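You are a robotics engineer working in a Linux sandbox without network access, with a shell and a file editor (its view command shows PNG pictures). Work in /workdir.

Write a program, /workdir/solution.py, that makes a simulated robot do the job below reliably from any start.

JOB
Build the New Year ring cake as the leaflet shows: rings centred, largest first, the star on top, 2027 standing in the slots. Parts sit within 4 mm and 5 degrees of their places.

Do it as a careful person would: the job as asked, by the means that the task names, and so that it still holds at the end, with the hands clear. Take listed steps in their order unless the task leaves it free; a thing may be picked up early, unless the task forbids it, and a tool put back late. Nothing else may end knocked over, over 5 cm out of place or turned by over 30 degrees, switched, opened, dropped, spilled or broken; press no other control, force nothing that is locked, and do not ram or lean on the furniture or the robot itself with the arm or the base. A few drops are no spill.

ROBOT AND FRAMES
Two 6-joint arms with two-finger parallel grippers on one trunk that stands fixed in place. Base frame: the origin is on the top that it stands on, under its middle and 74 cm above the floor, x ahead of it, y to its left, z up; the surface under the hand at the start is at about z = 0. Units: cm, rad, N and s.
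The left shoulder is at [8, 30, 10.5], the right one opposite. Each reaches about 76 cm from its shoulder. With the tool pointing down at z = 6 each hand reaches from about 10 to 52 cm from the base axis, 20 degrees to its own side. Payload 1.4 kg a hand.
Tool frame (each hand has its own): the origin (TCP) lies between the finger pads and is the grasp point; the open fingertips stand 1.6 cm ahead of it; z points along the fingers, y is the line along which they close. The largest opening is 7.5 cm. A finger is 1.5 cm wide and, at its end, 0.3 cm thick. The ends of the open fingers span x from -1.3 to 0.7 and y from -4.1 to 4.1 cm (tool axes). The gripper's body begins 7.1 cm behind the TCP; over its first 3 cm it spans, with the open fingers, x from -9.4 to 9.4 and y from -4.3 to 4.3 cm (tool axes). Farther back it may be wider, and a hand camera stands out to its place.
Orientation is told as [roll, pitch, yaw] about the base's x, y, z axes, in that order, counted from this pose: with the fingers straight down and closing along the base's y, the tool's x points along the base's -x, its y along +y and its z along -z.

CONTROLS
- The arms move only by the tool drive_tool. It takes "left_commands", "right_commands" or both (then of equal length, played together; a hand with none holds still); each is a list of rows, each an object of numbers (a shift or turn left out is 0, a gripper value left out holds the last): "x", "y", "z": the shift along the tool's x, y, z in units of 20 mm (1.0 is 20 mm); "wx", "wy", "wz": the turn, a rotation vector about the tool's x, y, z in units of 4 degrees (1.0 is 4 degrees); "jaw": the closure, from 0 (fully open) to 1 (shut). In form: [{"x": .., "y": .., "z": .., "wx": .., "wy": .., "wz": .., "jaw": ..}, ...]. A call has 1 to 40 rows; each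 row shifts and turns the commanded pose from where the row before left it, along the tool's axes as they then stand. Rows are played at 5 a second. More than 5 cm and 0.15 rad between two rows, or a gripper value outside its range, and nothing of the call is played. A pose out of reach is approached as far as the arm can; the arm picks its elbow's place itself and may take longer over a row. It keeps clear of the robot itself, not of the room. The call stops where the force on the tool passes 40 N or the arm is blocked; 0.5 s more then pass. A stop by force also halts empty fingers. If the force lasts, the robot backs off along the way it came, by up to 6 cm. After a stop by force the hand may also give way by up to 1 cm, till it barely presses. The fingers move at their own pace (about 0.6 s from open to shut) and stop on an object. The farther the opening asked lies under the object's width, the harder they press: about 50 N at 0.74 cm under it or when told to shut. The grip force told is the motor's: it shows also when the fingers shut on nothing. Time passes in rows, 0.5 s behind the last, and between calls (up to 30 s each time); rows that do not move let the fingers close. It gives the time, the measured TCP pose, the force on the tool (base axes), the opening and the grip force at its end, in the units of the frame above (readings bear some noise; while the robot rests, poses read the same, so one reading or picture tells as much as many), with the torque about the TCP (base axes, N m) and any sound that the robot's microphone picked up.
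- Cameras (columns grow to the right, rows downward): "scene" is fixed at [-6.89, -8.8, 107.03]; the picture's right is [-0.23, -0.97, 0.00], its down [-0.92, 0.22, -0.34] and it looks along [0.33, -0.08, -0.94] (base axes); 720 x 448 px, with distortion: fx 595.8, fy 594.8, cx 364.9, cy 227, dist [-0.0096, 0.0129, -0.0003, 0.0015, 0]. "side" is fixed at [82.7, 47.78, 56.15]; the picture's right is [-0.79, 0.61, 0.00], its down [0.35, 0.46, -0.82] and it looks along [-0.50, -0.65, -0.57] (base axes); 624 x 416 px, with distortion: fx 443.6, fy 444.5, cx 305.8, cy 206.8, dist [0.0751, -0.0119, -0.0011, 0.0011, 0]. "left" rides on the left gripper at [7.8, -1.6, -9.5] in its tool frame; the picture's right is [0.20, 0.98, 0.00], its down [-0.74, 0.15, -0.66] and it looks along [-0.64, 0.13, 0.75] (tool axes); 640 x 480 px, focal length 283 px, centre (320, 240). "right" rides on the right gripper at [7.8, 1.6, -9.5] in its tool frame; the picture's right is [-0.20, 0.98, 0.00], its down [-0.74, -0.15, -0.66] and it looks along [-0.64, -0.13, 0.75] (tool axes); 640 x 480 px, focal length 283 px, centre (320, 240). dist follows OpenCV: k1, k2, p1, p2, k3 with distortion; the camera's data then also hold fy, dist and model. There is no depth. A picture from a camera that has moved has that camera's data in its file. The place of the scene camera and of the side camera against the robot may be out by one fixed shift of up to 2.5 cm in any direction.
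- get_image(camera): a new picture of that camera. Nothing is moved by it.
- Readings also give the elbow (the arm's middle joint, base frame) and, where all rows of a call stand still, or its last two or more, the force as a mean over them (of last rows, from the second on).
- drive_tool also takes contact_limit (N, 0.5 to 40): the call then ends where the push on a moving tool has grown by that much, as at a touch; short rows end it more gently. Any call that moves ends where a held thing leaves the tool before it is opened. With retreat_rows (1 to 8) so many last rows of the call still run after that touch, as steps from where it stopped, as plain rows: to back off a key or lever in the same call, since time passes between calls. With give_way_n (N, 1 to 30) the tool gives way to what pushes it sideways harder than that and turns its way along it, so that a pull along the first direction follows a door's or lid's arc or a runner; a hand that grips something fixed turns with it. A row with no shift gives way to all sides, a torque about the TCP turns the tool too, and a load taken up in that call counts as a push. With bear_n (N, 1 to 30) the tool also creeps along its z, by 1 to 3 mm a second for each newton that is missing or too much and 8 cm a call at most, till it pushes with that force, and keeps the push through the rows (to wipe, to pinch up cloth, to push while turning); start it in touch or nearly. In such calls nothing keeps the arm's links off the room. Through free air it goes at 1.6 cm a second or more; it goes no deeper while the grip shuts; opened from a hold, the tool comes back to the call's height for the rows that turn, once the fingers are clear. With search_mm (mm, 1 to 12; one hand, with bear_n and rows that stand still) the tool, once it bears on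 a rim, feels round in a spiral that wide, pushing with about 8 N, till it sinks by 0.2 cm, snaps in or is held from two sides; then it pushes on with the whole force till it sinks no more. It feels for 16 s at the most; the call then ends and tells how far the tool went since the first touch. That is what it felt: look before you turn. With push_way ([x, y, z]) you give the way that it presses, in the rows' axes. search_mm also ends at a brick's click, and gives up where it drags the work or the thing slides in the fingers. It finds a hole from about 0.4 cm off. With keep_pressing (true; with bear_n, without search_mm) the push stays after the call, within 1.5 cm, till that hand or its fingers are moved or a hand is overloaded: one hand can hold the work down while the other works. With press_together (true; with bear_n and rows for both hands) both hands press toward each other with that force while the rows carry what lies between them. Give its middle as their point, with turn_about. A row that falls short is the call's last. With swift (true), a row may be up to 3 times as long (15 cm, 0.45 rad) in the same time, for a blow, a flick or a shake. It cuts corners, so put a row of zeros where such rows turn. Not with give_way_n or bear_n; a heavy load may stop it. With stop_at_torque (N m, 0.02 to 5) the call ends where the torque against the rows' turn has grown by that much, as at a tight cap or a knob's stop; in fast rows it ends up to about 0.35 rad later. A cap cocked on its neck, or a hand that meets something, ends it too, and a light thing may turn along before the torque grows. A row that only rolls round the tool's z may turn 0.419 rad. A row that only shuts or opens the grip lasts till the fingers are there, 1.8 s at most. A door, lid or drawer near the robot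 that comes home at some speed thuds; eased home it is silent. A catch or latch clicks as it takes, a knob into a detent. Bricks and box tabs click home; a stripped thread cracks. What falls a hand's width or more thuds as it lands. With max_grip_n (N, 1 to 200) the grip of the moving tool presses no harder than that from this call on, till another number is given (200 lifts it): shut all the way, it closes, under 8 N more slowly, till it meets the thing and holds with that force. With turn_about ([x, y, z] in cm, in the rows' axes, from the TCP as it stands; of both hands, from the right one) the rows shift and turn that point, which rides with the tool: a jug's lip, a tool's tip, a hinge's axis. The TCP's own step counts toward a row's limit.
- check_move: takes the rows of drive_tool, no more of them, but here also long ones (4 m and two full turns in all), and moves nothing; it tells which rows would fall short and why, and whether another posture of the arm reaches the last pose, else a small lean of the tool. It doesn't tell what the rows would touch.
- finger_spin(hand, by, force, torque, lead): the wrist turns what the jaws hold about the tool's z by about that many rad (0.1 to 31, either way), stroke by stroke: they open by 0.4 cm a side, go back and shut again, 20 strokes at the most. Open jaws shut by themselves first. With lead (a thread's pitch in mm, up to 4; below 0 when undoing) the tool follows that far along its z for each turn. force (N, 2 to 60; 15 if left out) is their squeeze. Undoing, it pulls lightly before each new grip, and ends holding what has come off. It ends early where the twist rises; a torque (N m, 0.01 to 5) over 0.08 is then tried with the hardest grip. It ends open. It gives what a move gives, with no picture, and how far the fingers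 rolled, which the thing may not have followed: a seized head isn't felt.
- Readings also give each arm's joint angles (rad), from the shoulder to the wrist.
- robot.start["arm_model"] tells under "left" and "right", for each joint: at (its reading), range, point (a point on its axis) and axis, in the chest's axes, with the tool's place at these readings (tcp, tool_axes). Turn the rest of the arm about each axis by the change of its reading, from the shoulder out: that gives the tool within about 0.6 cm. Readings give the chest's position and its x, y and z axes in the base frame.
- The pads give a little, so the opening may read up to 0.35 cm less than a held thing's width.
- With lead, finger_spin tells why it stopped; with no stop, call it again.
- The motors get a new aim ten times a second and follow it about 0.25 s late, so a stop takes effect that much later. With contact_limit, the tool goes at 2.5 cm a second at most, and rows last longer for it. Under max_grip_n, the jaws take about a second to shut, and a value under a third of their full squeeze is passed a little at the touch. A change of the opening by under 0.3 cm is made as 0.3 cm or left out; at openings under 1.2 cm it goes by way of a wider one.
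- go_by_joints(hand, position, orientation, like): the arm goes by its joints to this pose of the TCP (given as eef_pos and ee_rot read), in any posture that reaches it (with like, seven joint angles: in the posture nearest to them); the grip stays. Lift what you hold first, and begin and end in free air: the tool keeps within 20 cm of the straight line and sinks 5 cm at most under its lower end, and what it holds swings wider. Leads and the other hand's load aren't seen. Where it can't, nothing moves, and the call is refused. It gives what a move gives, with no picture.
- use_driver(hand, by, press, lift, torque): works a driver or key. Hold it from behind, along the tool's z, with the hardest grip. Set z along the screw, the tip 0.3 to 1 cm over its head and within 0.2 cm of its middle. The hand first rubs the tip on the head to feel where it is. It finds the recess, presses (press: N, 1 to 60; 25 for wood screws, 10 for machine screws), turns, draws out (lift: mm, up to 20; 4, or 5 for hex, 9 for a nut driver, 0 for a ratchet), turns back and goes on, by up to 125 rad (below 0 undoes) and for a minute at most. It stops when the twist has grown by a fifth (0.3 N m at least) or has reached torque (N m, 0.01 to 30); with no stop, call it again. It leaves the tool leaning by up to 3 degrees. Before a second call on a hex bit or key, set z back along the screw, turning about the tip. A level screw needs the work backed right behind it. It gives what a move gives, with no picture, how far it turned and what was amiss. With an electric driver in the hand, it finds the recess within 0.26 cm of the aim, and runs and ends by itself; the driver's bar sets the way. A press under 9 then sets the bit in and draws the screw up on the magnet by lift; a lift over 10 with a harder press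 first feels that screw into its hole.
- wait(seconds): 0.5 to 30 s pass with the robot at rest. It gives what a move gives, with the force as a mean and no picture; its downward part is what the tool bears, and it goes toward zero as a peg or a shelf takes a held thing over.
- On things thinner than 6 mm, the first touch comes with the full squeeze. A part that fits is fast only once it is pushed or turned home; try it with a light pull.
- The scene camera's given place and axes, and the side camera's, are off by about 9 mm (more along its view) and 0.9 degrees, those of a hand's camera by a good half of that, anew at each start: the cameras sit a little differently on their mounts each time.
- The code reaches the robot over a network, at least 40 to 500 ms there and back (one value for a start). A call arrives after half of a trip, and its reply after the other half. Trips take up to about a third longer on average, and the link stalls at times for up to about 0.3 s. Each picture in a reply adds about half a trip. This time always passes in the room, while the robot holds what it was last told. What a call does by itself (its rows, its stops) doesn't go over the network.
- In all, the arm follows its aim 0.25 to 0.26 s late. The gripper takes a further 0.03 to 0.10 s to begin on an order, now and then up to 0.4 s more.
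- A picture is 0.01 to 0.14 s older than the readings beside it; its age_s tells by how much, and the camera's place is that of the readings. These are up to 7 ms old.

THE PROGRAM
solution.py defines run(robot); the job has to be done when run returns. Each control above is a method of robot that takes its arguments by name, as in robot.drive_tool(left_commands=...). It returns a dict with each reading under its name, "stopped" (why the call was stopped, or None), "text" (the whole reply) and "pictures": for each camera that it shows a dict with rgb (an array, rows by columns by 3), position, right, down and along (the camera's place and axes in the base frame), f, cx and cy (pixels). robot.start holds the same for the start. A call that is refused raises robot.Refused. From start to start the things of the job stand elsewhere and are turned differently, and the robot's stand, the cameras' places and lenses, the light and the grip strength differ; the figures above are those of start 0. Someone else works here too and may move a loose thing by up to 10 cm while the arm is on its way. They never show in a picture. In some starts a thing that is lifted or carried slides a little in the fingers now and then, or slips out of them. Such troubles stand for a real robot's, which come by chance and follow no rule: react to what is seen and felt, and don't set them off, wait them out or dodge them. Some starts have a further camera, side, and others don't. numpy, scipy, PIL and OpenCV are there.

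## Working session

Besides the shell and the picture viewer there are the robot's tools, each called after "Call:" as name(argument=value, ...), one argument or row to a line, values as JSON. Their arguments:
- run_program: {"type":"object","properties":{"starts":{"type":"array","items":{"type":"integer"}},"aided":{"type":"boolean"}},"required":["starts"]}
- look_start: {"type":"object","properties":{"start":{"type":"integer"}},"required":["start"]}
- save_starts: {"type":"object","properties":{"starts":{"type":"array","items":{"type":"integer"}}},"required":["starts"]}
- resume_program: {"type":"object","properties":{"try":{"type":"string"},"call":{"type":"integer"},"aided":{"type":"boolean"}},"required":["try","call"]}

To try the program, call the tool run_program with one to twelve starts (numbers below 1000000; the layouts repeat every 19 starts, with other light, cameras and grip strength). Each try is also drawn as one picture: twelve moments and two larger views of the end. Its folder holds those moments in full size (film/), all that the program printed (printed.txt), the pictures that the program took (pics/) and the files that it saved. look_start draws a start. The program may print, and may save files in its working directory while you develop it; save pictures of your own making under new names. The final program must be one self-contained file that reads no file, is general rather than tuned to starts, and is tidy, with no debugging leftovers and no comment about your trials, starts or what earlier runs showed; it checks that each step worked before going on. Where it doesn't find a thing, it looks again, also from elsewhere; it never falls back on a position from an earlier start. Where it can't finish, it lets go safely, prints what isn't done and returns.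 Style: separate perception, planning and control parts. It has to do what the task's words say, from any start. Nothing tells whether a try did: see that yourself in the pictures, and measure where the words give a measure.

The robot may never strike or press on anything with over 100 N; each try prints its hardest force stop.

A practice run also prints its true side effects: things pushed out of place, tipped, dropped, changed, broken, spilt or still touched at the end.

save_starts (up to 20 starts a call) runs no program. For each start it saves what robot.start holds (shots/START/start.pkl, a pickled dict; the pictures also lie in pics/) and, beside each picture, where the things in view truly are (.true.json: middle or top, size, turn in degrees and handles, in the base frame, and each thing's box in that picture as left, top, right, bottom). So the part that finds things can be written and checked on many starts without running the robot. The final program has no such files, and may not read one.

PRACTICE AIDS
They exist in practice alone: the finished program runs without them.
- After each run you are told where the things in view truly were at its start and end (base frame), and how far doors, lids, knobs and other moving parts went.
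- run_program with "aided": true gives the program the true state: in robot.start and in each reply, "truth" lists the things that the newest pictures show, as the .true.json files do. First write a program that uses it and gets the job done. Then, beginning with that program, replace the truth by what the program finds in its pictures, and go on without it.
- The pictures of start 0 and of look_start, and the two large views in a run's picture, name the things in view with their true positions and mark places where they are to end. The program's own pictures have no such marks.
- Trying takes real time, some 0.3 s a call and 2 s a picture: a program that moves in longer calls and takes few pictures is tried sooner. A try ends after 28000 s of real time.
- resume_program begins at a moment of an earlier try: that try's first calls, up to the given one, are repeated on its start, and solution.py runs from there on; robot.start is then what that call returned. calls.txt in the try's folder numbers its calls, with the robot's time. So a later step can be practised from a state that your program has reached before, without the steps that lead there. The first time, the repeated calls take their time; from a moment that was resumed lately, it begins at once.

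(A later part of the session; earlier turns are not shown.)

View /workdir/v/a.png

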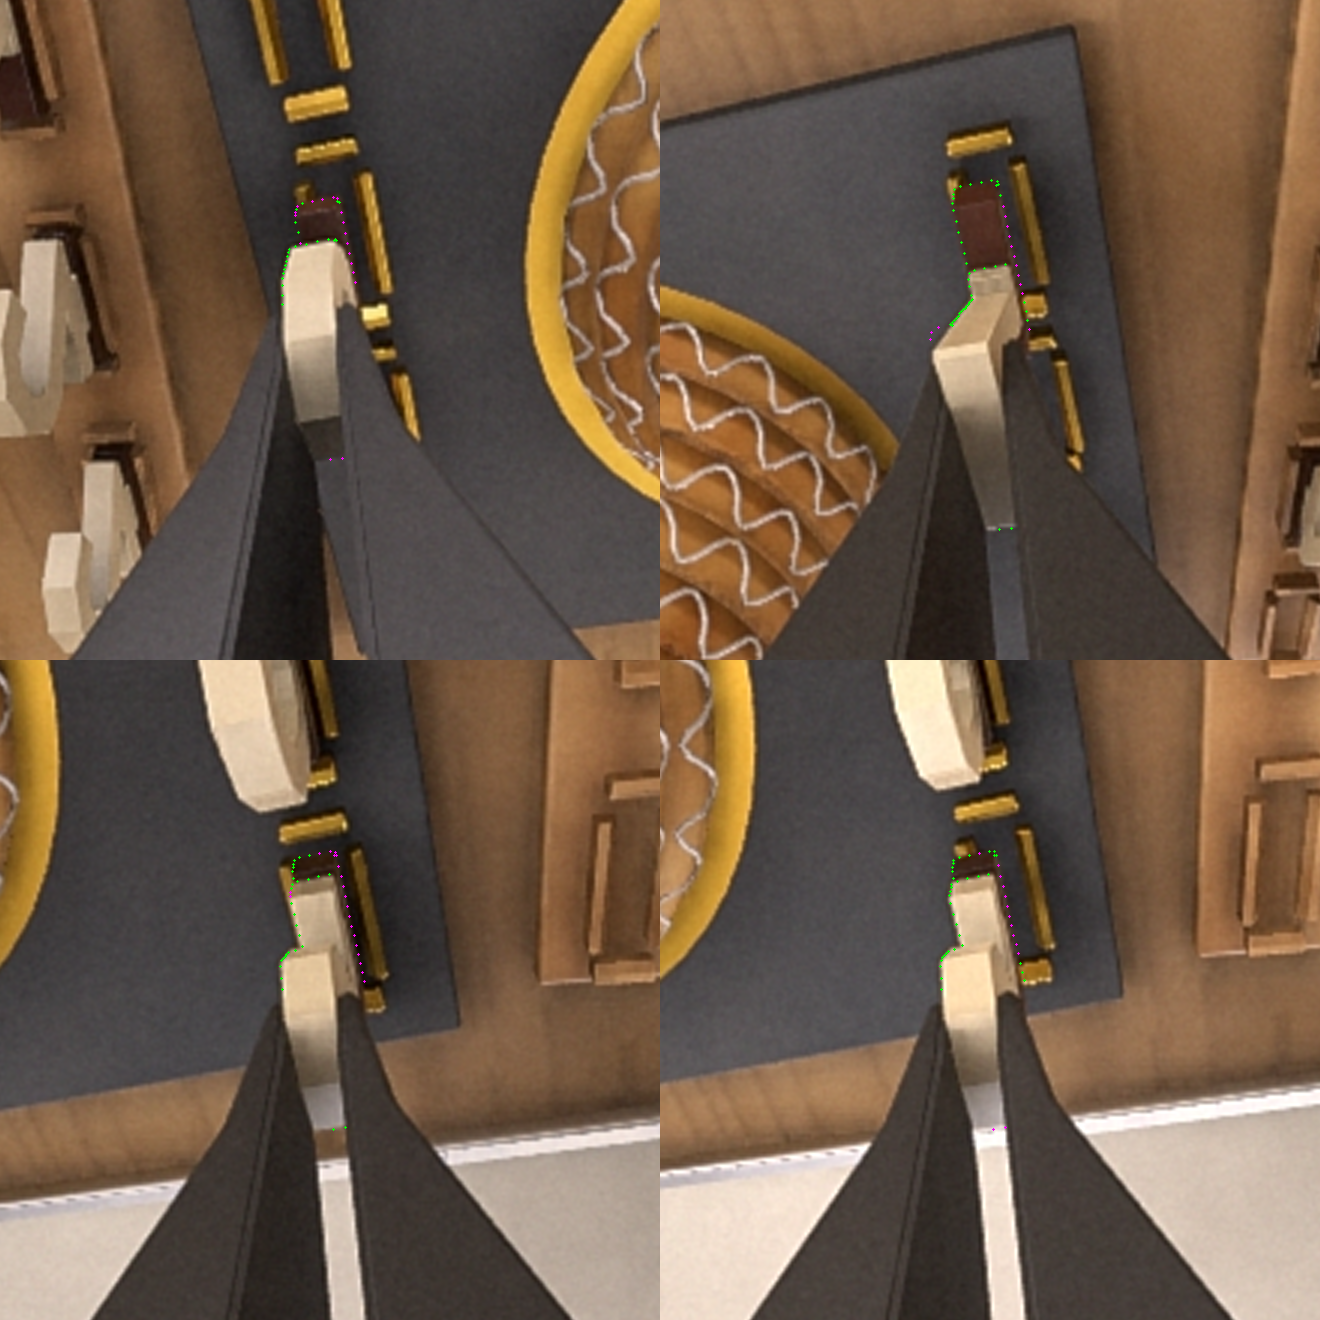

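```bash
cd /workdir; wc -l src/*; cat src/10_geometry* src/20_arm_model* src/30_parts*
```

```text
  122 src/10_geometry.py
  163 src/20_arm_model.py
  157 src/30_parts.py
  274 src/40_view.py
  113 src/42_board.py
   92 src/44_ring.py
  129 src/46_solid.py
  104 src/48_parts_seen.py
  297 src/60_plan.py
  174 src/70_arm.py
  230 src/75_handling.py
   58 src/80_builder.py
 1913 total
"""Builds the New Year ring cake: ten rings, largest first, the star, then 2027.

Lengths are in cm and angles in rad. A pose is a 4 x 4 matrix; most functions also take
stacks of poses. The file has five parts: geometry, models, perception, planning, control.
"""
import itertools
from dataclasses import dataclass, field
from functools import cache, cached_property

import cv2
import numpy as np
from scipy.optimize import least_squares
from scipy.spatial import ConvexHull
from scipy.spatial.transform import Rotation

# ======================================================================================
# Geometry
# ======================================================================================

UP = np.array([0.0, 0.0, 1.0])
FINGERS_DOWN = np.diag([-1.0, 1.0, -1.0, 1.0])


def shift(x=0.0, y=0.0, z=0.0):
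    x, y, z = np.broadcast_arrays(x, y, z)
    pose = np.tile(np.eye(4), x.shape + (1, 1))
    pose[..., :3, 3] = np.stack([x, y, z], -1)
    return pose


def turn(axis, angle):
    """The pose turned about the x, y or z axis."""
    i, j = {"x": (1, 2), "y": (2, 0), "z": (0, 1)}[axis]
    pose = np.tile(np.eye(4), np.shape(angle) + (1, 1))
    pose[..., i, i] = pose[..., j, j] = np.cos(angle)
    pose[..., j, i] = np.sin(angle)
    pose[..., i, j] = -np.sin(angle)
    return pose


def upright(x, y, z=0.0, yaw=0.0):
    return shift(x, y, z) @ turn("z", yaw)


def from_step(step):
    """The pose for six numbers: a shift and a rotation vector."""
    step = np.array(step, float)
    pose = shift(step[..., 0], step[..., 1], step[..., 2])
    turned = Rotation.from_rotvec(step[..., 3:].reshape(-1, 3)).as_matrix()
    pose[..., :3, :3] = turned.reshape(step.shape[:-1] + (3, 3))
    return pose


def to_step(pose):
    vector = Rotation.from_matrix(pose[..., :3, :3].reshape(-1, 3, 3)).as_rotvec()
    return np.concatenate([pose[..., :3, 3], vector.reshape(pose.shape[:-2] + (3,))], -1)


def inverse(pose):
    result = np.zeros_like(pose)
    result[..., :3, :3] = np.swapaxes(pose[..., :3, :3], -1, -2)
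    result[..., :3, 3:] = -result[..., :3, :3] @ pose[..., :3, 3:]
    result[..., 3, 3] = 1.0
    return result


def apply(pose, points):
    """One point or a list of points, taken from the pose's frame to the outer one."""
    points = np.asarray(points, float)
    if points.ndim == 1:
        return pose[..., :3, :3] @ points + pose[..., :3, 3]
    return points @ np.swapaxes(pose[..., :3, :3], -1, -2) + pose[..., None, :3, 3]


def origin(pose):
    return pose[..., :3, 3]


def yaw_of(pose):
    return np.arctan2(pose[..., 1, 0], pose[..., 0, 0])


def tilt_of(pose):
    return np.arccos(np.clip(pose[..., 2, 2], -1.0, 1.0))


def levelled(pose, z):
    return upright(pose[0, 3], pose[1, 3], z, yaw_of(pose))


def length(vectors):
    return np.linalg.norm(vectors, axis=-1)


def unit(vectors):
    return vectors / (length(vectors)[..., None] + 1e-12)


def wrap(angle):
    return (angle + np.pi) % (2 * np.pi) - np.pi


def circle(count):
    angle = np.linspace(0, 2 * np.pi, count, endpoint=False)
    return np.stack([np.cos(angle), np.sin(angle), 0 * angle], -1)


def grid(*axes):
    """All combinations of the given values, one array for each axis."""
    return [values.ravel() for values in np.meshgrid(*axes, indexing="ij")]


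def span(half, step):
    count = int(np.ceil(half / step - 1e-9))
    return np.arange(-count, count + 1) * step


def between(start, goal, shares):
    """Poses on the straight way from start to goal."""
    return start @ from_step(np.outer(shares, to_step(inverse(start) @ goal)))


# ======================================================================================
# Models: the arm and its hand
# ======================================================================================

SHOULDER = (2.0, 10.5)
UPPER_ARM = 26.4
FOREARM = np.hypot(6.0, 24.5)
FOREARM_CRANK = np.arctan2(6.0, 24.5)
WRIST_LINK = 7.4
WRIST_TO_TOOL = turn("x", -np.pi / 2) @ shift(4.4, 0.0, 16.63)
JOINT_LOW = np.array([-2.58, -1.536, 0.035, -1.536, 0.035, -2.059])
JOINT_HIGH = np.array([2.58, 2.059, 3.054, 1.536, 3.107, 2.059])
FULL_OPENING = 7.5

# Corners of one finger in the tool frame; y counts from its pad.
FINGER = {
    "tip": (0.45, 0.07, 1.74), "nail": (0.60, 0.30, 1.66), "knee": (0.68, 0.75, -1.18),
    "shoulder": (0.68, 2.66, -5.70), "heel": (-0.65, -0.03, 1.37), "back": (-5.02, 0.22, -3.65),
    "root": (0.68, 0.0, -5.70), "far root": (-8.6, 0.0, -5.70), "far shoulder": (-8.6, 2.0, -5.70),
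}


def nominal_mount(side):
    """The pose of a hand's camera in its tool frame."""
    sign = 1.0 if side == "right" else -1.0
    mount = shift(7.8, 1.6 * sign, -9.45)
    mount[:3, :3] = Rotation.from_matrix([[-0.2028 * sign, -0.7382, -0.6433],
                                          [0.9792, -0.1530 * sign, -0.1332 * sign],
                                          [0.0, -0.6570, 0.7539]]).as_matrix()
    return mount


def link_frames(joints):
    """The frames of the six joints and of the tool, from the arm's foot."""
    q = np.moveaxis(np.asarray(joints, float), -1, 0)
    steps = [turn("z", q[0]),
             shift(SHOULDER[0], 0, SHOULDER[1]) @ turn("y", q[1]),
             shift(z=UPPER_ARM) @ turn("y", q[2] - FOREARM_CRANK),
             shift(z=FOREARM) @ turn("y", q[3] + FOREARM_CRANK),
             shift(z=WRIST_LINK) @ turn("x", q[4]),
             turn("y", q[5]),
             WRIST_TO_TOOL]
    return list(itertools.accumulate(steps, np.matmul))


def forward(joints):
    return link_frames(joints)[-1]


def backward(tool):
    """The joint angles for a tool pose (elbow up); NaN where it is out of reach."""
    wrist = tool @ inverse(WRIST_TO_TOOL)
    x, y, z = np.moveaxis(origin(wrist), -1, 0)
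    azimuth = np.arctan2(y, x)
    axes = turn("z", -azimuth) @ wrist
    pitch = np.arctan2(axes[..., 0, 1], axes[..., 2, 1]) % (2 * np.pi)
    swing = np.arccos(np.clip(axes[..., 1, 1], -1, 1))
    roll = np.arctan2(axes[..., 1, 0], -axes[..., 1, 2])
    out = np.hypot(x, y) - SHOULDER[0] - WRIST_LINK * np.sin(pitch)
    up = z - SHOULDER[1] - WRIST_LINK * np.cos(pitch)
    cosine = (out ** 2 + up ** 2 - UPPER_ARM ** 2 - FOREARM ** 2) / (2 * UPPER_ARM * FOREARM)
    bend = np.arccos(np.where(np.abs(cosine) < 1, cosine, np.nan))
    lift = np.arctan2(out, up) - np.arctan2(FOREARM * np.sin(bend),
                                            UPPER_ARM + FOREARM * np.cos(bend))
    elbow = bend + FOREARM_CRANK
    return np.stack([azimuth, lift, elbow, pitch - lift - elbow, swing, roll], -1)


def joint_margin(joints):
    """How far (rad) a posture is from a joint's stop or from the stretched elbow."""
    low = JOINT_LOW + np.array([0, 0, FOREARM_CRANK + 0.25, 0, 0.3, 0])
    high = JOINT_HIGH - np.array([0, 0, 0.15, 0, 0.3, 0])
    margin = np.minimum(joints - low, high - joints).min(-1)
    return np.where(np.isnan(margin), -1.0, margin)


def self_clearance(joints):
    """How far the hand is from where the robot would stop it for the arm's own shoulder."""
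    frames = link_frames(joints)
    spheres = np.array([(x, y, -5.5, 1.7) for x in (-7.8, -4.3, -0.9) for y in (-3.4, 0.0, 3.4)]
                       + [(8.4, y, -10.1, 0.7) for y in (-1.7, 1.7)]
                       + [(3.5, 0, -10.5, 1.7), (-1.3, 0, -12.0, 4.0), (-4.4, 0, -17.0, 4.5)])
    centres = apply(inverse(frames[1]) @ frames[6], spheres[:, :3])
    upper_arm = np.hypot(length(centres[..., :2]), np.minimum(centres[..., 2], 0)) - 4.2
    return (np.minimum(length(centres) - 6.4, upper_arm) - spheres[:, 3]).min(-1)


def gravity_torques(joints):
    """The torque (N m) that the arm's own weight puts on each joint."""
    frames = link_frames(joints)
    places = [origin(frame) for frame in frames]
    weights = [(1, 13.7, (places[1] + places[2]) / 2), (2, 9.8, (places[2] + places[3]) / 2),
               (3, 3.9, places[4]), (5, 7.8, apply(frames[6], (-3.0, 0.0, -11.0)))]
    torques = np.zeros(np.shape(joints))
    for joint, axis in enumerate((2, 1, 1, 1, 0, 1)):
        moment = sum(np.cross(centre - places[joint], -UP) * weight / 100
                     for link, weight, centre in weights if link >= joint)
        torques[..., joint] = (moment * frames[joint][..., :3, axis]).sum(-1)
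    return torques


class Calibration:
    """Maps an arm's joint readings to where its tool and camera truly are.

    The unknowns are the foot's place, joint offsets, sag and play under gravity, and the
    camera's mount. They are fitted to camera poses that were measured on the cake board.
    """

    SPREAD = np.r_[[2.0] * 2, [0.05] * 6, [0.004] * 6, [0.006] * 6, [0.03] * 3, [0.003] * 3]

    def __init__(self, foot, mount):
        self.foot = foot
        self.seen_mount = mount
        self.values = np.zeros(len(self.SPREAD))
        self.sightings = []

    def _parts(self, values=None):
        values = self.values if values is None else values
        return np.split(values, [2, 8, 14, 20])

    def _error(self, torques, values=None):
        _, offset, sag, play, _ = self._parts(values)
        return offset + sag * torques + play * np.tanh(torques / 0.05)

    def base(self, values=None):
        return self.foot @ shift(*self._parts(values)[0])

    def mount(self, values=None):
        return self.seen_mount @ from_step(self._parts(values)[4])

    def true_joints(self, readings):
        return readings + self._error(gravity_torques(readings))

    def readings(self, true_joints):
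        readings = true_joints - self._parts()[1]
        return true_joints - self._error(gravity_torques(readings))

    def tool(self, readings):
        return self.base() @ forward(self.true_joints(readings))

    def camera(self, readings):
        return self.tool(readings) @ self.mount()

    def learn(self, readings, camera, landmark, covariance):
        """Adds a measured camera pose; the covariance is that of the landmark's pose."""
        covariance = covariance + np.diag([0.03] * 3 + [0.001] * 3) ** 2
        weight = np.linalg.cholesky(np.linalg.inv(covariance)).T
        self.sightings.append((readings, gravity_torques(readings), camera, landmark, weight))
        self.fit()

    def fit(self):
        readings, torques, cameras, landmarks, weights = map(np.array, zip(*self.sightings))
        measured = inverse(landmarks) @ cameras

        def misfit(values):
            tools = self.base(values) @ forward(readings + self._error(torques, values))
            steps = to_step(measured @ inverse(tools @ self.mount(values)) @ landmarks)
            return np.r_[(weights @ steps[..., None]).ravel(), values / self.SPREAD]

        self.values = least_squares(misfit, self.values, x_scale=self.SPREAD, loss="soft_l1",
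                                    f_scale=2.0, max_nfev=15).x


# ======================================================================================
# Models: the cake
# ======================================================================================

BOARD_HALF = (12.5, 11.0)
BOARD_TOP = 1.0
DISC_RADIUS = 8.7
DISC_AHEAD = 2.5
DISC_TOP = 1.2
SLOT_AHEAD = -10.25
SLOT_SIDEWAYS = (7.52, 2.51, -2.51, -7.52)
SLOT_FLOOR = 1.2
RAIL_TOP = 1.9
TRAY_TOP = 0.4
RACK_FLOOR = 0.8
RING_COUNT = 10
RING_WALL = 1.5
RING_HEIGHT = 1.4
LEVEL_LEVER = 3.8
PEG_LENGTH = 1.0
YEAR = "2027"


@dataclass
class Grip:
    """A way to hold a part. The fingers close level on the pinch, along its y."""

    pinch: np.ndarray
    width: float
    opening: float
    below: float
    pitches: np.ndarray
    cost: float = 0.0

    @cached_property
    def poses(self):
        """Tool poses in the part's frame whose fingers end so far below the pinch."""
        corners = np.array([FINGER[name] for name in ("knee", "nail", "tip", "heel", "back")])
        poses = []
        for leaning in turn("y", self.pitches) @ FINGERS_DOWN:
            x, _, z = apply(leaning, corners).T
            lowest = z.argmin()
            edges = [np.interp(z[lowest] + self.below, z[side], x[side])
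                     for side in (np.s_[lowest::-1], np.s_[lowest:])]
            poses.append(shift(-np.mean(edges), 0, -z[lowest] - self.below) @ leaning)
        return np.concatenate([self.pinch @ turn("z", yaw) @ poses for yaw in (0.0, np.pi)])


class Part:
    """A part of the cake. Its frame lies under its middle, with z up and x away from its face.

    play lists the ways in which the closing fingers may tip it where it stands.
    """

    symmetries = np.eye(4)[None]
    play = np.eye(4)[None]
    lift = 2.5
    squeeze = 12.0
    squash = 1.0
    swing = 0.0

    def __init__(self, name):
        self.name = name
        self.pose = None
        self.lost = True

    def columns(self, pose):
        """Upright columns (x, y, radius, top) that enclose the part."""
        return [(x, y, radius, z + radius) for (x, y, z), radius
                in zip(apply(pose, self.spheres[:, :3]), self.spheres[:, 3])]

    def offset(self, board):
        """How far the part is from its place: sideways, upward and by its turn."""
        steps = to_step(inverse(self.goal(board) @ self.symmetries) @ self.pose)
        aside = length(apply(self.pose, self.centre) - apply(self.goal(board), self.centre)
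                       - steps[0, 2] * UP)
        return aside, abs(steps[0, 2]), length(steps[:, 3:]).min()


class Ring(Part):
    """A soft ring. It bears so little squeeze that a large one, held by its wall, would sag
    out of the fingers; so that is swung up about its far side and carried hanging."""

    symmetries = turn("z", np.linspace(-np.pi, np.pi, 24, endpoint=False))
    centre = RING_HEIGHT / 2 * UP
    squash = 0.88

    def __init__(self, level):
        self.level = level
        self.radius = 8.0 - 0.6 * level
        super().__init__(f"the {2 * self.radius:.1f} cm ring")
        self.middle = self.radius - RING_WALL / 2
        self.waves = 26 - 2 * level
        by_wall = 2 * self.radius > FULL_OPENING - 1.0
        self.lever = self.middle if by_wall else 0.0
        self.squeeze = float(np.clip(2.2 * self.lever, 8.0, 10.0)) if by_wall else 3.0
        self.swing = min(np.arccos(LEVEL_LEVER ** 2 / max(self.lever, LEVEL_LEVER) ** 2), 1.15)
        self.spheres = np.c_[circle(12) * self.middle + self.centre, np.full(12, 0.8)]
        width, opening = (RING_WALL, 3.0) if by_wall else (2 * self.radius, FULL_OPENING)
        self.grips = [Grip(shift(0, -self.lever, 0.6), width, opening, 0.45,
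                           np.arange(-0.7, 0.25, 0.1))]

    def goal(self, board):
        return board @ shift(DISC_AHEAD, 0, DISC_TOP + self.level * RING_HEIGHT)

    def far_side(self, squash):
        return (self.middle + self.lever) * squash - self.lever

    def swung(self, shares, squash=squash):
        pivot = shift(0, self.far_side(squash) + 0.4, 0.15)
        return pivot @ turn("x", -self.swing * np.asarray(shares)) @ inverse(pivot)

    def columns(self, pose):
        x, y, z = origin(pose)
        return [(x, y, self.radius, z + RING_HEIGHT + self.radius * np.sin(tilt_of(pose)))]

    def offset(self, board):
        return *super().offset(board)[:2], tilt_of(self.pose)


class Star(Part):
    symmetries = turn("z", np.array([0.0, np.pi]))
    spheres = np.array([(0, 0, 0.9, 0.9), (0, 0, 1.7, 1.5), (0, 0, 4.6, 2.3)])
    centre = 3.4 * UP
    radius = 2.3
    seat_depth = PEG_LENGTH
    grips = [Grip(shift(z=5.3), 4.3, 6.4, 1.0, np.arange(-1.0, 0.65, 0.1)),
             Grip(upright(0, 0, 4.7, np.pi / 2), 0.7, 3.0, 1.1, np.arange(-0.8, 0.65, 0.1), 1.0)]

    def __init__(self):
        super().__init__("the star")

    def goal(self, board):
        return board @ shift(DISC_AHEAD, 0, DISC_TOP + RING_COUNT * RING_HEIGHT - PEG_LENGTH)


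class Figure(Part):
    spheres = np.array([(0, y, z, 0.6) for y in (-1.15, 0, 1.15) for z in (0.6, 3.0, 5.2)])
    centre = 2.9 * UP
    radius = 1.8
    play = turn("y", np.array([0.0, -0.06, 0.06, -0.12, 0.12]))
    lift = 1.7
    seat_depth = RAIL_TOP - SLOT_FLOOR
    # For each digit: the height of its widest place, the middle of that and the width.
    WIDEST = {"0": (3.5, 0.0, 3.3), "2": (4.35, 0.06, 3.15), "7": (5.4, 0.0, 3.38)}

    def __init__(self, digit, slot):
        super().__init__(f"a figure {digit}")
        self.digit = digit
        self.slot = slot
        height, middle, width = self.WIDEST[digit]
        pitches = np.arange(-0.8, 0.65, 0.1)
        self.grips = [Grip(upright(0, 0, 5.35, np.pi / 2), 0.8, 2.6, 0.95, pitches),
                      Grip(shift(0, middle, height), width, width + 1.3, 0.9, pitches, 1.5)]

    def goal(self, board):
        return board @ shift(SLOT_AHEAD, SLOT_SIDEWAYS[self.slot], SLOT_FLOOR)
```

```bash
cd /workdir; cat src/40_view* src/42_board*
```

```text
# ======================================================================================
# Perception: pictures and the fitting of outlines
# ======================================================================================

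DOUGH_HUE = np.array([0.34, 0.62])


def blurred(image, sigma=0.7):
    return cv2.GaussianBlur(image.astype(np.float32), (0, 0), sigma)


class View:
    """A picture, its camera's pose in the world and the pixels that the hand hides."""

    def __init__(self, picture, pose):
        self.rgb = picture["rgb"].astype(np.float32)
        self.pose = pose
        self.focal = np.array([picture["f"], picture.get("fy", picture["f"])])
        self.centre = np.array([picture["cx"], picture["cy"]]) - 0.5
        self.distortion = picture.get("dist", [0.0, 0.0])
        self.hidden = np.zeros(self.rgb.shape[:2], np.uint8)

    @property
    def eye(self):
        return origin(self.pose)

    @cached_property
    def colour(self):
        return blurred(self.rgb, 0.5)

    @cached_property
    def warmth(self):
        """Red against blue, free of shading: high on cake and gold, low on slate and trays."""
        red, blue = self.rgb[..., 0], self.rgb[..., 2]
        return blurred((red - blue) / (red + blue + 20))

    @cached_property
    def slate(self):
        """1 on what is dark and cold."""
        return np.clip(1.5 - self.warmth / 0.06, 0, 1) * np.clip(3.5 - self.brightness / 0.2, 0, 1)

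    @cached_property
    def glow(self):
        """Red less blue in linear light, in which a blurred edge keeps its place."""
        linear = (self.rgb / 255) ** 2.2
        return blurred(linear[..., 0] - linear[..., 2])

    @cached_property
    def hue(self):
        """Red against green and green against blue, as logarithms."""
        levels = np.log(blurred(self.rgb) + 6)
        return levels[..., :2] - levels[..., 1:]

    @cached_property
    def levels(self):
        return np.log(blurred(self.rgb, 0.6) + 25)

    @cached_property
    def dough(self):
        """About 1 on the rings, half that on gold and wood, and 0 on grey and in deep shade."""
        tint = np.clip((self.hue / DOUGH_HUE).min(2), 0, 1.2)
        lit = np.percentile(self.brightness[tint >= np.percentile(tint, 90)], 70)
        return tint * np.clip(2 * self.brightness / lit - 0.5, 0, 1)

    @cached_property
    def blue(self):
        return np.log(blurred(self.rgb[..., 2], 0.6) + 20)

    @cached_property
    def cocoa(self):
        """High on what is dark and reddish."""
        return self.hue @ np.float32([0.8, -0.3]) - 0.4 * np.log(blurred(self.rgb[..., 1]) + 20)

    @cached_property
    def golden(self):
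        return self.hue[..., 1] - 0.5 * self.hue[..., 0]

    @cached_property
    def icing(self):
        """High on and near thin white lines."""
        lines = cv2.morphologyEx(self.blue, cv2.MORPH_TOPHAT, np.ones((7, 7), np.uint8))
        return blurred(np.clip(lines / 0.3, 0, 1), 2.0)

    @cached_property
    def brightness(self):
        return blurred(self.rgb.max(2) / 255, 0.6)

    def pixels(self, points):
        local = apply(inverse(self.pose), points)
        flat = local[..., :2] / np.maximum(local[..., 2:], 0.5)
        if self.distortion[0]:
            square = np.minimum((flat ** 2).sum(-1, keepdims=True), 1.5)
            flat = flat * (1 + self.distortion[0] * square + self.distortion[1] * square ** 2)
        return flat * self.focal + self.centre

    def nearest(self, image, pixels):
        rows, columns = self.hidden.shape
        return image[np.clip(pixels[..., 1] + 0.5, 0, rows - 1).astype(int),
                     np.clip(pixels[..., 0] + 0.5, 0, columns - 1).astype(int)]

    def sample(self, image, pixels):
        return cv2.remap(image, pixels.astype(np.float32), None, cv2.INTER_LINEAR,
                         borderMode=cv2.BORDER_REPLICATE)

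    def shows(self, pixels):
        inside = ((pixels > 3) & (pixels < np.array(self.hidden.shape[::-1]) - 4)).all(-1)
        return inside & (self.nearest(self.hidden, pixels) == 0)

    def hide(self, points, border=3):
        """Marks the pixels that a convex body with these corners covers."""
        hull = cv2.convexHull(np.clip(self.pixels(points), -3000, 3000).round().astype(np.int32))
        cv2.fillPoly(self.hidden, [hull], 1)
        cv2.polylines(self.hidden, [hull], True, 1, 2 * border + 1)

    def hide_hand(self, tool, opening):
        for sign, names in itertools.product((-1, 1), (
                ("tip", "nail", "knee", "heel", "back"),
                ("knee", "shoulder", "back", "root", "far root", "far shoulder"))):
            corners = np.array([FINGER[name] for name in names])
            self.hide(apply(tool, (corners + (0, opening / 2, 0)) * (1, sign, 1)))
        self.hide(apply(tool, np.stack(grid((-8.8, 0.0), (-6.5, 6.5), (-12.0, -5.4)), -1)))


@dataclass
class Outline:
    """Points on a thing's edges, the edges' directions, the way inward and each edge's kind."""

    points: np.ndarray
    along: np.ndarray
    inward: np.ndarray
    kind: np.ndarray = 0

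    def __post_init__(self):
        self.kind = np.broadcast_to(self.kind, len(self.points))

    @staticmethod
    def line(start, end, inward, count, trim=0.1, kind=0):
        start, end = np.array(start, float), np.array(end, float)
        shares = trim + (1 - 2 * trim) * (np.arange(count) + 0.5) / count
        return Outline(start + np.outer(shares, end - start),
                       np.tile(unit(end - start), (count, 1)), np.tile(inward, (count, 1)), kind)

    @staticmethod
    def join(pieces):
        return Outline(*map(np.concatenate, zip(*(vars(piece).values() for piece in pieces))))

    def __getitem__(self, chosen):
        return Outline(*(values[chosen] for values in vars(self).values()))

    def seen_in(self, view, pose):
        """The pixels of the points, and unit normals there that point inward."""
        pixels = view.pixels(apply(pose, self.points))
        along = unit(view.pixels(apply(pose, self.points + 0.01 * self.along)) - pixels)
        inward = view.pixels(apply(pose, self.points + 0.01 * self.inward)) - pixels
        normals = along[:, ::-1] * (1, -1)
        return pixels, normals * np.where((normals * inward).sum(1) < 0, -1, 1)[:, None]


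def outline_in(view, model, pose):
    """What the view shows of a model's outline."""
    outline = model.outline(apply(np.linalg.inv(pose), view.eye))
    return outline[view.shows(view.pixels(apply(pose, outline.points)))]


@dataclass
class Fit:
    """A measured pose, and how many of the outline's visible points bear it out."""

    pose: np.ndarray
    values: np.ndarray
    covariance: np.ndarray = None
    count: int = 0
    share: float = 0.0

    @property
    def sound(self):
        return self.share > 0.6 and self.count > 25


def scan(view, image, pixels, normals, reach, margin):
    """The image along each normal, in half pixels, out to reach and a margin more."""
    offsets = np.arange(-reach - margin, reach + margin + 0.01, 0.5)
    return view.sample(image, pixels[:, None] + normals[:, None] * offsets[:, None])


def find_peaks(values):
    """For each scan, the offset (px) of its peak from its middle, and the peak's height."""
    best = values.argmax(1)
    inner = np.clip(best, 1, values.shape[1] - 2)
    before, peak, after = (values[np.arange(len(best)), inner + k] for k in (-1, 0, 1))
    fraction = np.clip(0.5 * (before - after) / np.minimum(before - 2 * peak + after, -1e-9), -1, 1)
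    return (inner + fraction - (values.shape[1] - 1) / 2) / 2, np.where(best == inner, peak, 0.0)


def find_steps(view, image, pixels, normals, reach):
    profile = scan(view, image, pixels, normals, reach, 1)
    return find_peaks(profile[:, 4:] - profile[:, :-4])


def centred(view, pixels, normals, offsets):
    """The offsets, moved to where the colour is half way between the edge's two sides."""
    colours = scan(view, view.colour, pixels + normals * offsets[:, None], normals, 2, 0)
    colours = colours - colours[:, :1]
    shares = (colours * colours[:, -1:]).sum(-1) / ((colours[:, -1:] ** 2).sum(-1) + 1e-6)
    return offsets + 2 - np.trapezoid(np.clip(shares, 0, 1), dx=0.5)


def around(pose):
    return lambda values: pose @ from_step(values)


def fit_outline(view, model, place, spread, reaches, values=None):
    """Moves a model till its outline lies on the picture's edges.

    place gives the model's pose for some values, which are expected within spread of zero.
    reaches are the distances (px) within which edges are sought, round by round.
    """
    spread = np.asarray(spread, float)
    values = np.zeros(len(spread)) if values is None else values
    stiffness = np.diag(spread ** -2)
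    for reach in reaches:
        pose = place(values)
        outline = outline_in(view, model, pose)
        if len(outline.points) < 8:
            return Fit(pose, values)
        pixels, normals = outline.seen_in(view, pose)
        offsets, found = model.edges(view, pose, outline, pixels, normals, reach)
        targets = pixels + normals * offsets[:, None]
        scale = max(model.roughness, reach / 5)
        for _ in range(4):
            poses = place(values + 1e-4 * np.eye(len(values) + 1, len(values), -1))
            errors = ((targets - view.pixels(apply(poses, outline.points))) * normals).sum(-1)
            error, slope = errors[0], (errors[0] - errors[1:]) / 1e-4
            weighted = slope * found / (1 + (error / scale) ** 2) / (2 * scale) ** 2
            information = weighted @ slope.T + stiffness
            values = values + np.linalg.solve(information, weighted @ error - stiffness @ values)
    agreeing = found & (np.abs(error) < 2 * model.roughness)
    return Fit(place(values), values, np.linalg.inv(information), agreeing.sum(), agreeing.mean())


def search(view, model, place, spread, leads=1):
    """The values within spread for which the model scores best, by ever narrower draws
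    about each of the best first ones."""
    def draw(best, share, count):
        outline = model.outline(apply(np.linalg.inv(place(best[0])), view.eye))
        outline = outline[::1 + len(outline.points) // 130]
        drawn = best[np.arange(count) % len(best)]
        drawn = np.vstack([best, drawn + random.normal(size=drawn.shape) * spread * share])
        return drawn[np.argsort(-model.score(view, outline, place(drawn)))]

    random = np.random.default_rng(0)
    first = draw(np.zeros((1, len(spread))), 1.0, 2000)
    return [draw(draw(first[lead:4 * leads:leads], 0.35, 600)[:8], 0.12, 400)[0]
            for lead in range(leads)]


def best_of(fits):
    return max(fits, key=lambda fit: fit.count * fit.share)


def mean_shown(view, pixels, values):
    """The mean over the points in view; at least half of all points count."""
    shown = view.shows(pixels)
    return (values * shown).sum(-1) / np.maximum(shown.sum(-1), 0.5 * shown.shape[-1] + 1e-9)


def contrast(view, image, outline, poses, depth, limits=(-np.inf, np.inf)):
    """For each pose, the mean rise of the image across the outline."""
    inner, outer = (view.pixels(apply(poses, outline.points + sign * depth * outline.inward))
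                    for sign in (1, -1))
    rise = np.clip(view.nearest(image, inner) - view.nearest(image, outer), *limits)
    return mean_shown(view, inner, rise * view.shows(outer))


# ======================================================================================
# Perception: the fingers and the board
# ======================================================================================


class FingerModel:
    """The silhouettes of both open fingers in the tool frame."""

    roughness = 0.4
    EDGES = (("tip", "nail", 2, (0, 0, 1)), ("nail", "knee", 8, (0, 1, 0)),
             ("knee", "shoulder", 16, (0, 1, 0)), ("tip", "heel", 5, (0, -1, 0)),
             ("heel", "back", 16, (0, -1, 0)))

    def __init__(self, opening):
        self.opening = opening

    def outline(self, eye):
        pieces = []
        for sign, (start, end, count, outward) in itertools.product((-1, 1), self.EDGES):
            ends = (np.array([FINGER[start], FINGER[end]]) + (0, self.opening / 2, 0))
            pieces.append(Outline.line(*ends * (1, sign, 1), np.multiply(outward, (1, sign, 1)),
                                       count))
        return Outline.join(pieces)

    def edges(self, view, pose, outline, pixels, normals, reach):
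        offsets, size = find_steps(view, view.brightness, pixels, normals, reach)
        return offsets, size > 0.05


def measure_mount(pictures, side, opening):
    """The camera's pose in the tool frame, from the fingers as it sees them in every picture."""
    blend = dict(pictures[0], rgb=np.mean([picture["rgb"] for picture in pictures], 0))
    view = View(blend, nominal_mount(side))
    model = FingerModel(opening)
    shifts = shift(*grid(span(1.8, 0.15), span(1.8, 0.15), span(1.8, 0.3)))
    scores = contrast(view, np.minimum(view.brightness, 0.55), model.outline(None), shifts, 0.15)
    fit = fit_outline(view, model, from_step, [1.0] * 3 + [0.008] * 3, (6, 4, 3, 2, 2),
                      to_step(shifts[scores.argmax()]))
    return inverse(fit.pose) @ view.pose, fit.share


class BoardModel:
    """The slate board with its gold disc, and with so many rings hiding a part of it."""

    roughness = 0.35

    def __init__(self, rings=0):
        self.levels = np.arange(rings)
        spots = np.stack(grid(np.arange(-8.0, 12.0), np.arange(-10.0, 11.0, 2.0), (BOARD_TOP,)), -1)
        self.slate = spots[np.hypot(spots[:, 0] - DISC_AHEAD, spots[:, 1]) > DISC_RADIUS + 0.8]

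    def in_sight(self, eye, points):
        heights = DISC_TOP + (self.levels + 0.6) * RING_HEIGHT
        shares = (heights[:, None] - points[:, 2]) / (eye[2] - points[:, 2])
        crossings = points + shares[..., None] * (eye - points) - (DISC_AHEAD, 0, 0)
        return (length(crossings[..., :2]) > 8.3 - 0.6 * self.levels[:, None]).all(0)

    def outline(self, eye):
        radial = circle(120)
        pieces = [Outline(radial * DISC_RADIUS + (DISC_AHEAD, 0, BOARD_TOP + 0.08),
                          np.cross(UP, radial), -radial)]
        for outward in circle(4):
            middle = outward * (*BOARD_HALF, 0)
            half = np.cross(UP, outward) * (*BOARD_HALF, 0)
            if (eye - middle) @ outward < 0:
                middle = middle + BOARD_TOP * UP
            else:
                middle = middle + (BOARD_TOP - 0.87) * UP
            pieces.append(Outline.line(middle - half, middle + half, outward, 40, 0.02))
        outline = Outline.join(pieces)
        return outline[self.in_sight(eye, outline.points)]

    def edges(self, view, pose, outline, pixels, normals, reach):
        image, least = (view.glow, 0.025) if reach < 5 else (view.warmth, 0.05)
        offsets, size = find_steps(view, image, pixels, normals, reach)
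        return offsets, size > least

    def score(self, view, outline, poses):
        eye = apply(inverse(poses[0]), view.eye)
        slate = view.pixels(apply(poses, self.slate[self.in_sight(eye, self.slate)]))
        return (mean_shown(view, slate, view.nearest(view.slate, slate))
                - contrast(view, view.slate, outline, poses, 0.8))


def measure_board(view, board, rings, shift_doubt, turn_doubt):
    """The board's pose as a view has it whose own pose is in so much doubt."""
    def place(values):
        return view.pose @ from_step(values) @ inverse(view.pose) @ board

    model, spread = BoardModel(rings), np.repeat([shift_doubt, turn_doubt], 3)
    if shift_doubt < 0.5:
        return fit_outline(view, model, place, spread, (5, 3, 2))
    return fit_outline(view, model, around(place(*search(view, model, place, spread))),
                       [3.0] * 3 + [0.1] * 3, (12, 8, 4, 3, 2))


def fit_calibration(foot, side, shots, opening, board, rings):
    """An arm's calibration from joint readings with pictures of the board, or None."""
    def sighting(shot, doubt):
        readings, picture = shot
        view = View(picture, calibration.camera(readings))
        view.hide_hand(calibration.tool(readings), opening)
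        return view, measure_board(view, board, rings, doubt, doubt / 30)

    mount, share = measure_mount([picture for _, picture in shots], side, opening)
    calibration = Calibration(foot, mount)
    for shot in sorted(shots, key=lambda shot: -sighting(shot, 2.0)[1].count):
        view, fit = sighting(shot, 1.0 if calibration.sightings else 2.0)
        if fit.share > 0.7 and fit.count > 60:
            calibration.learn(shot[0], board @ inverse(fit.pose) @ view.pose, board, fit.covariance)
    return calibration if share > 0.4 and len(calibration.sightings) >= 5 else None
```

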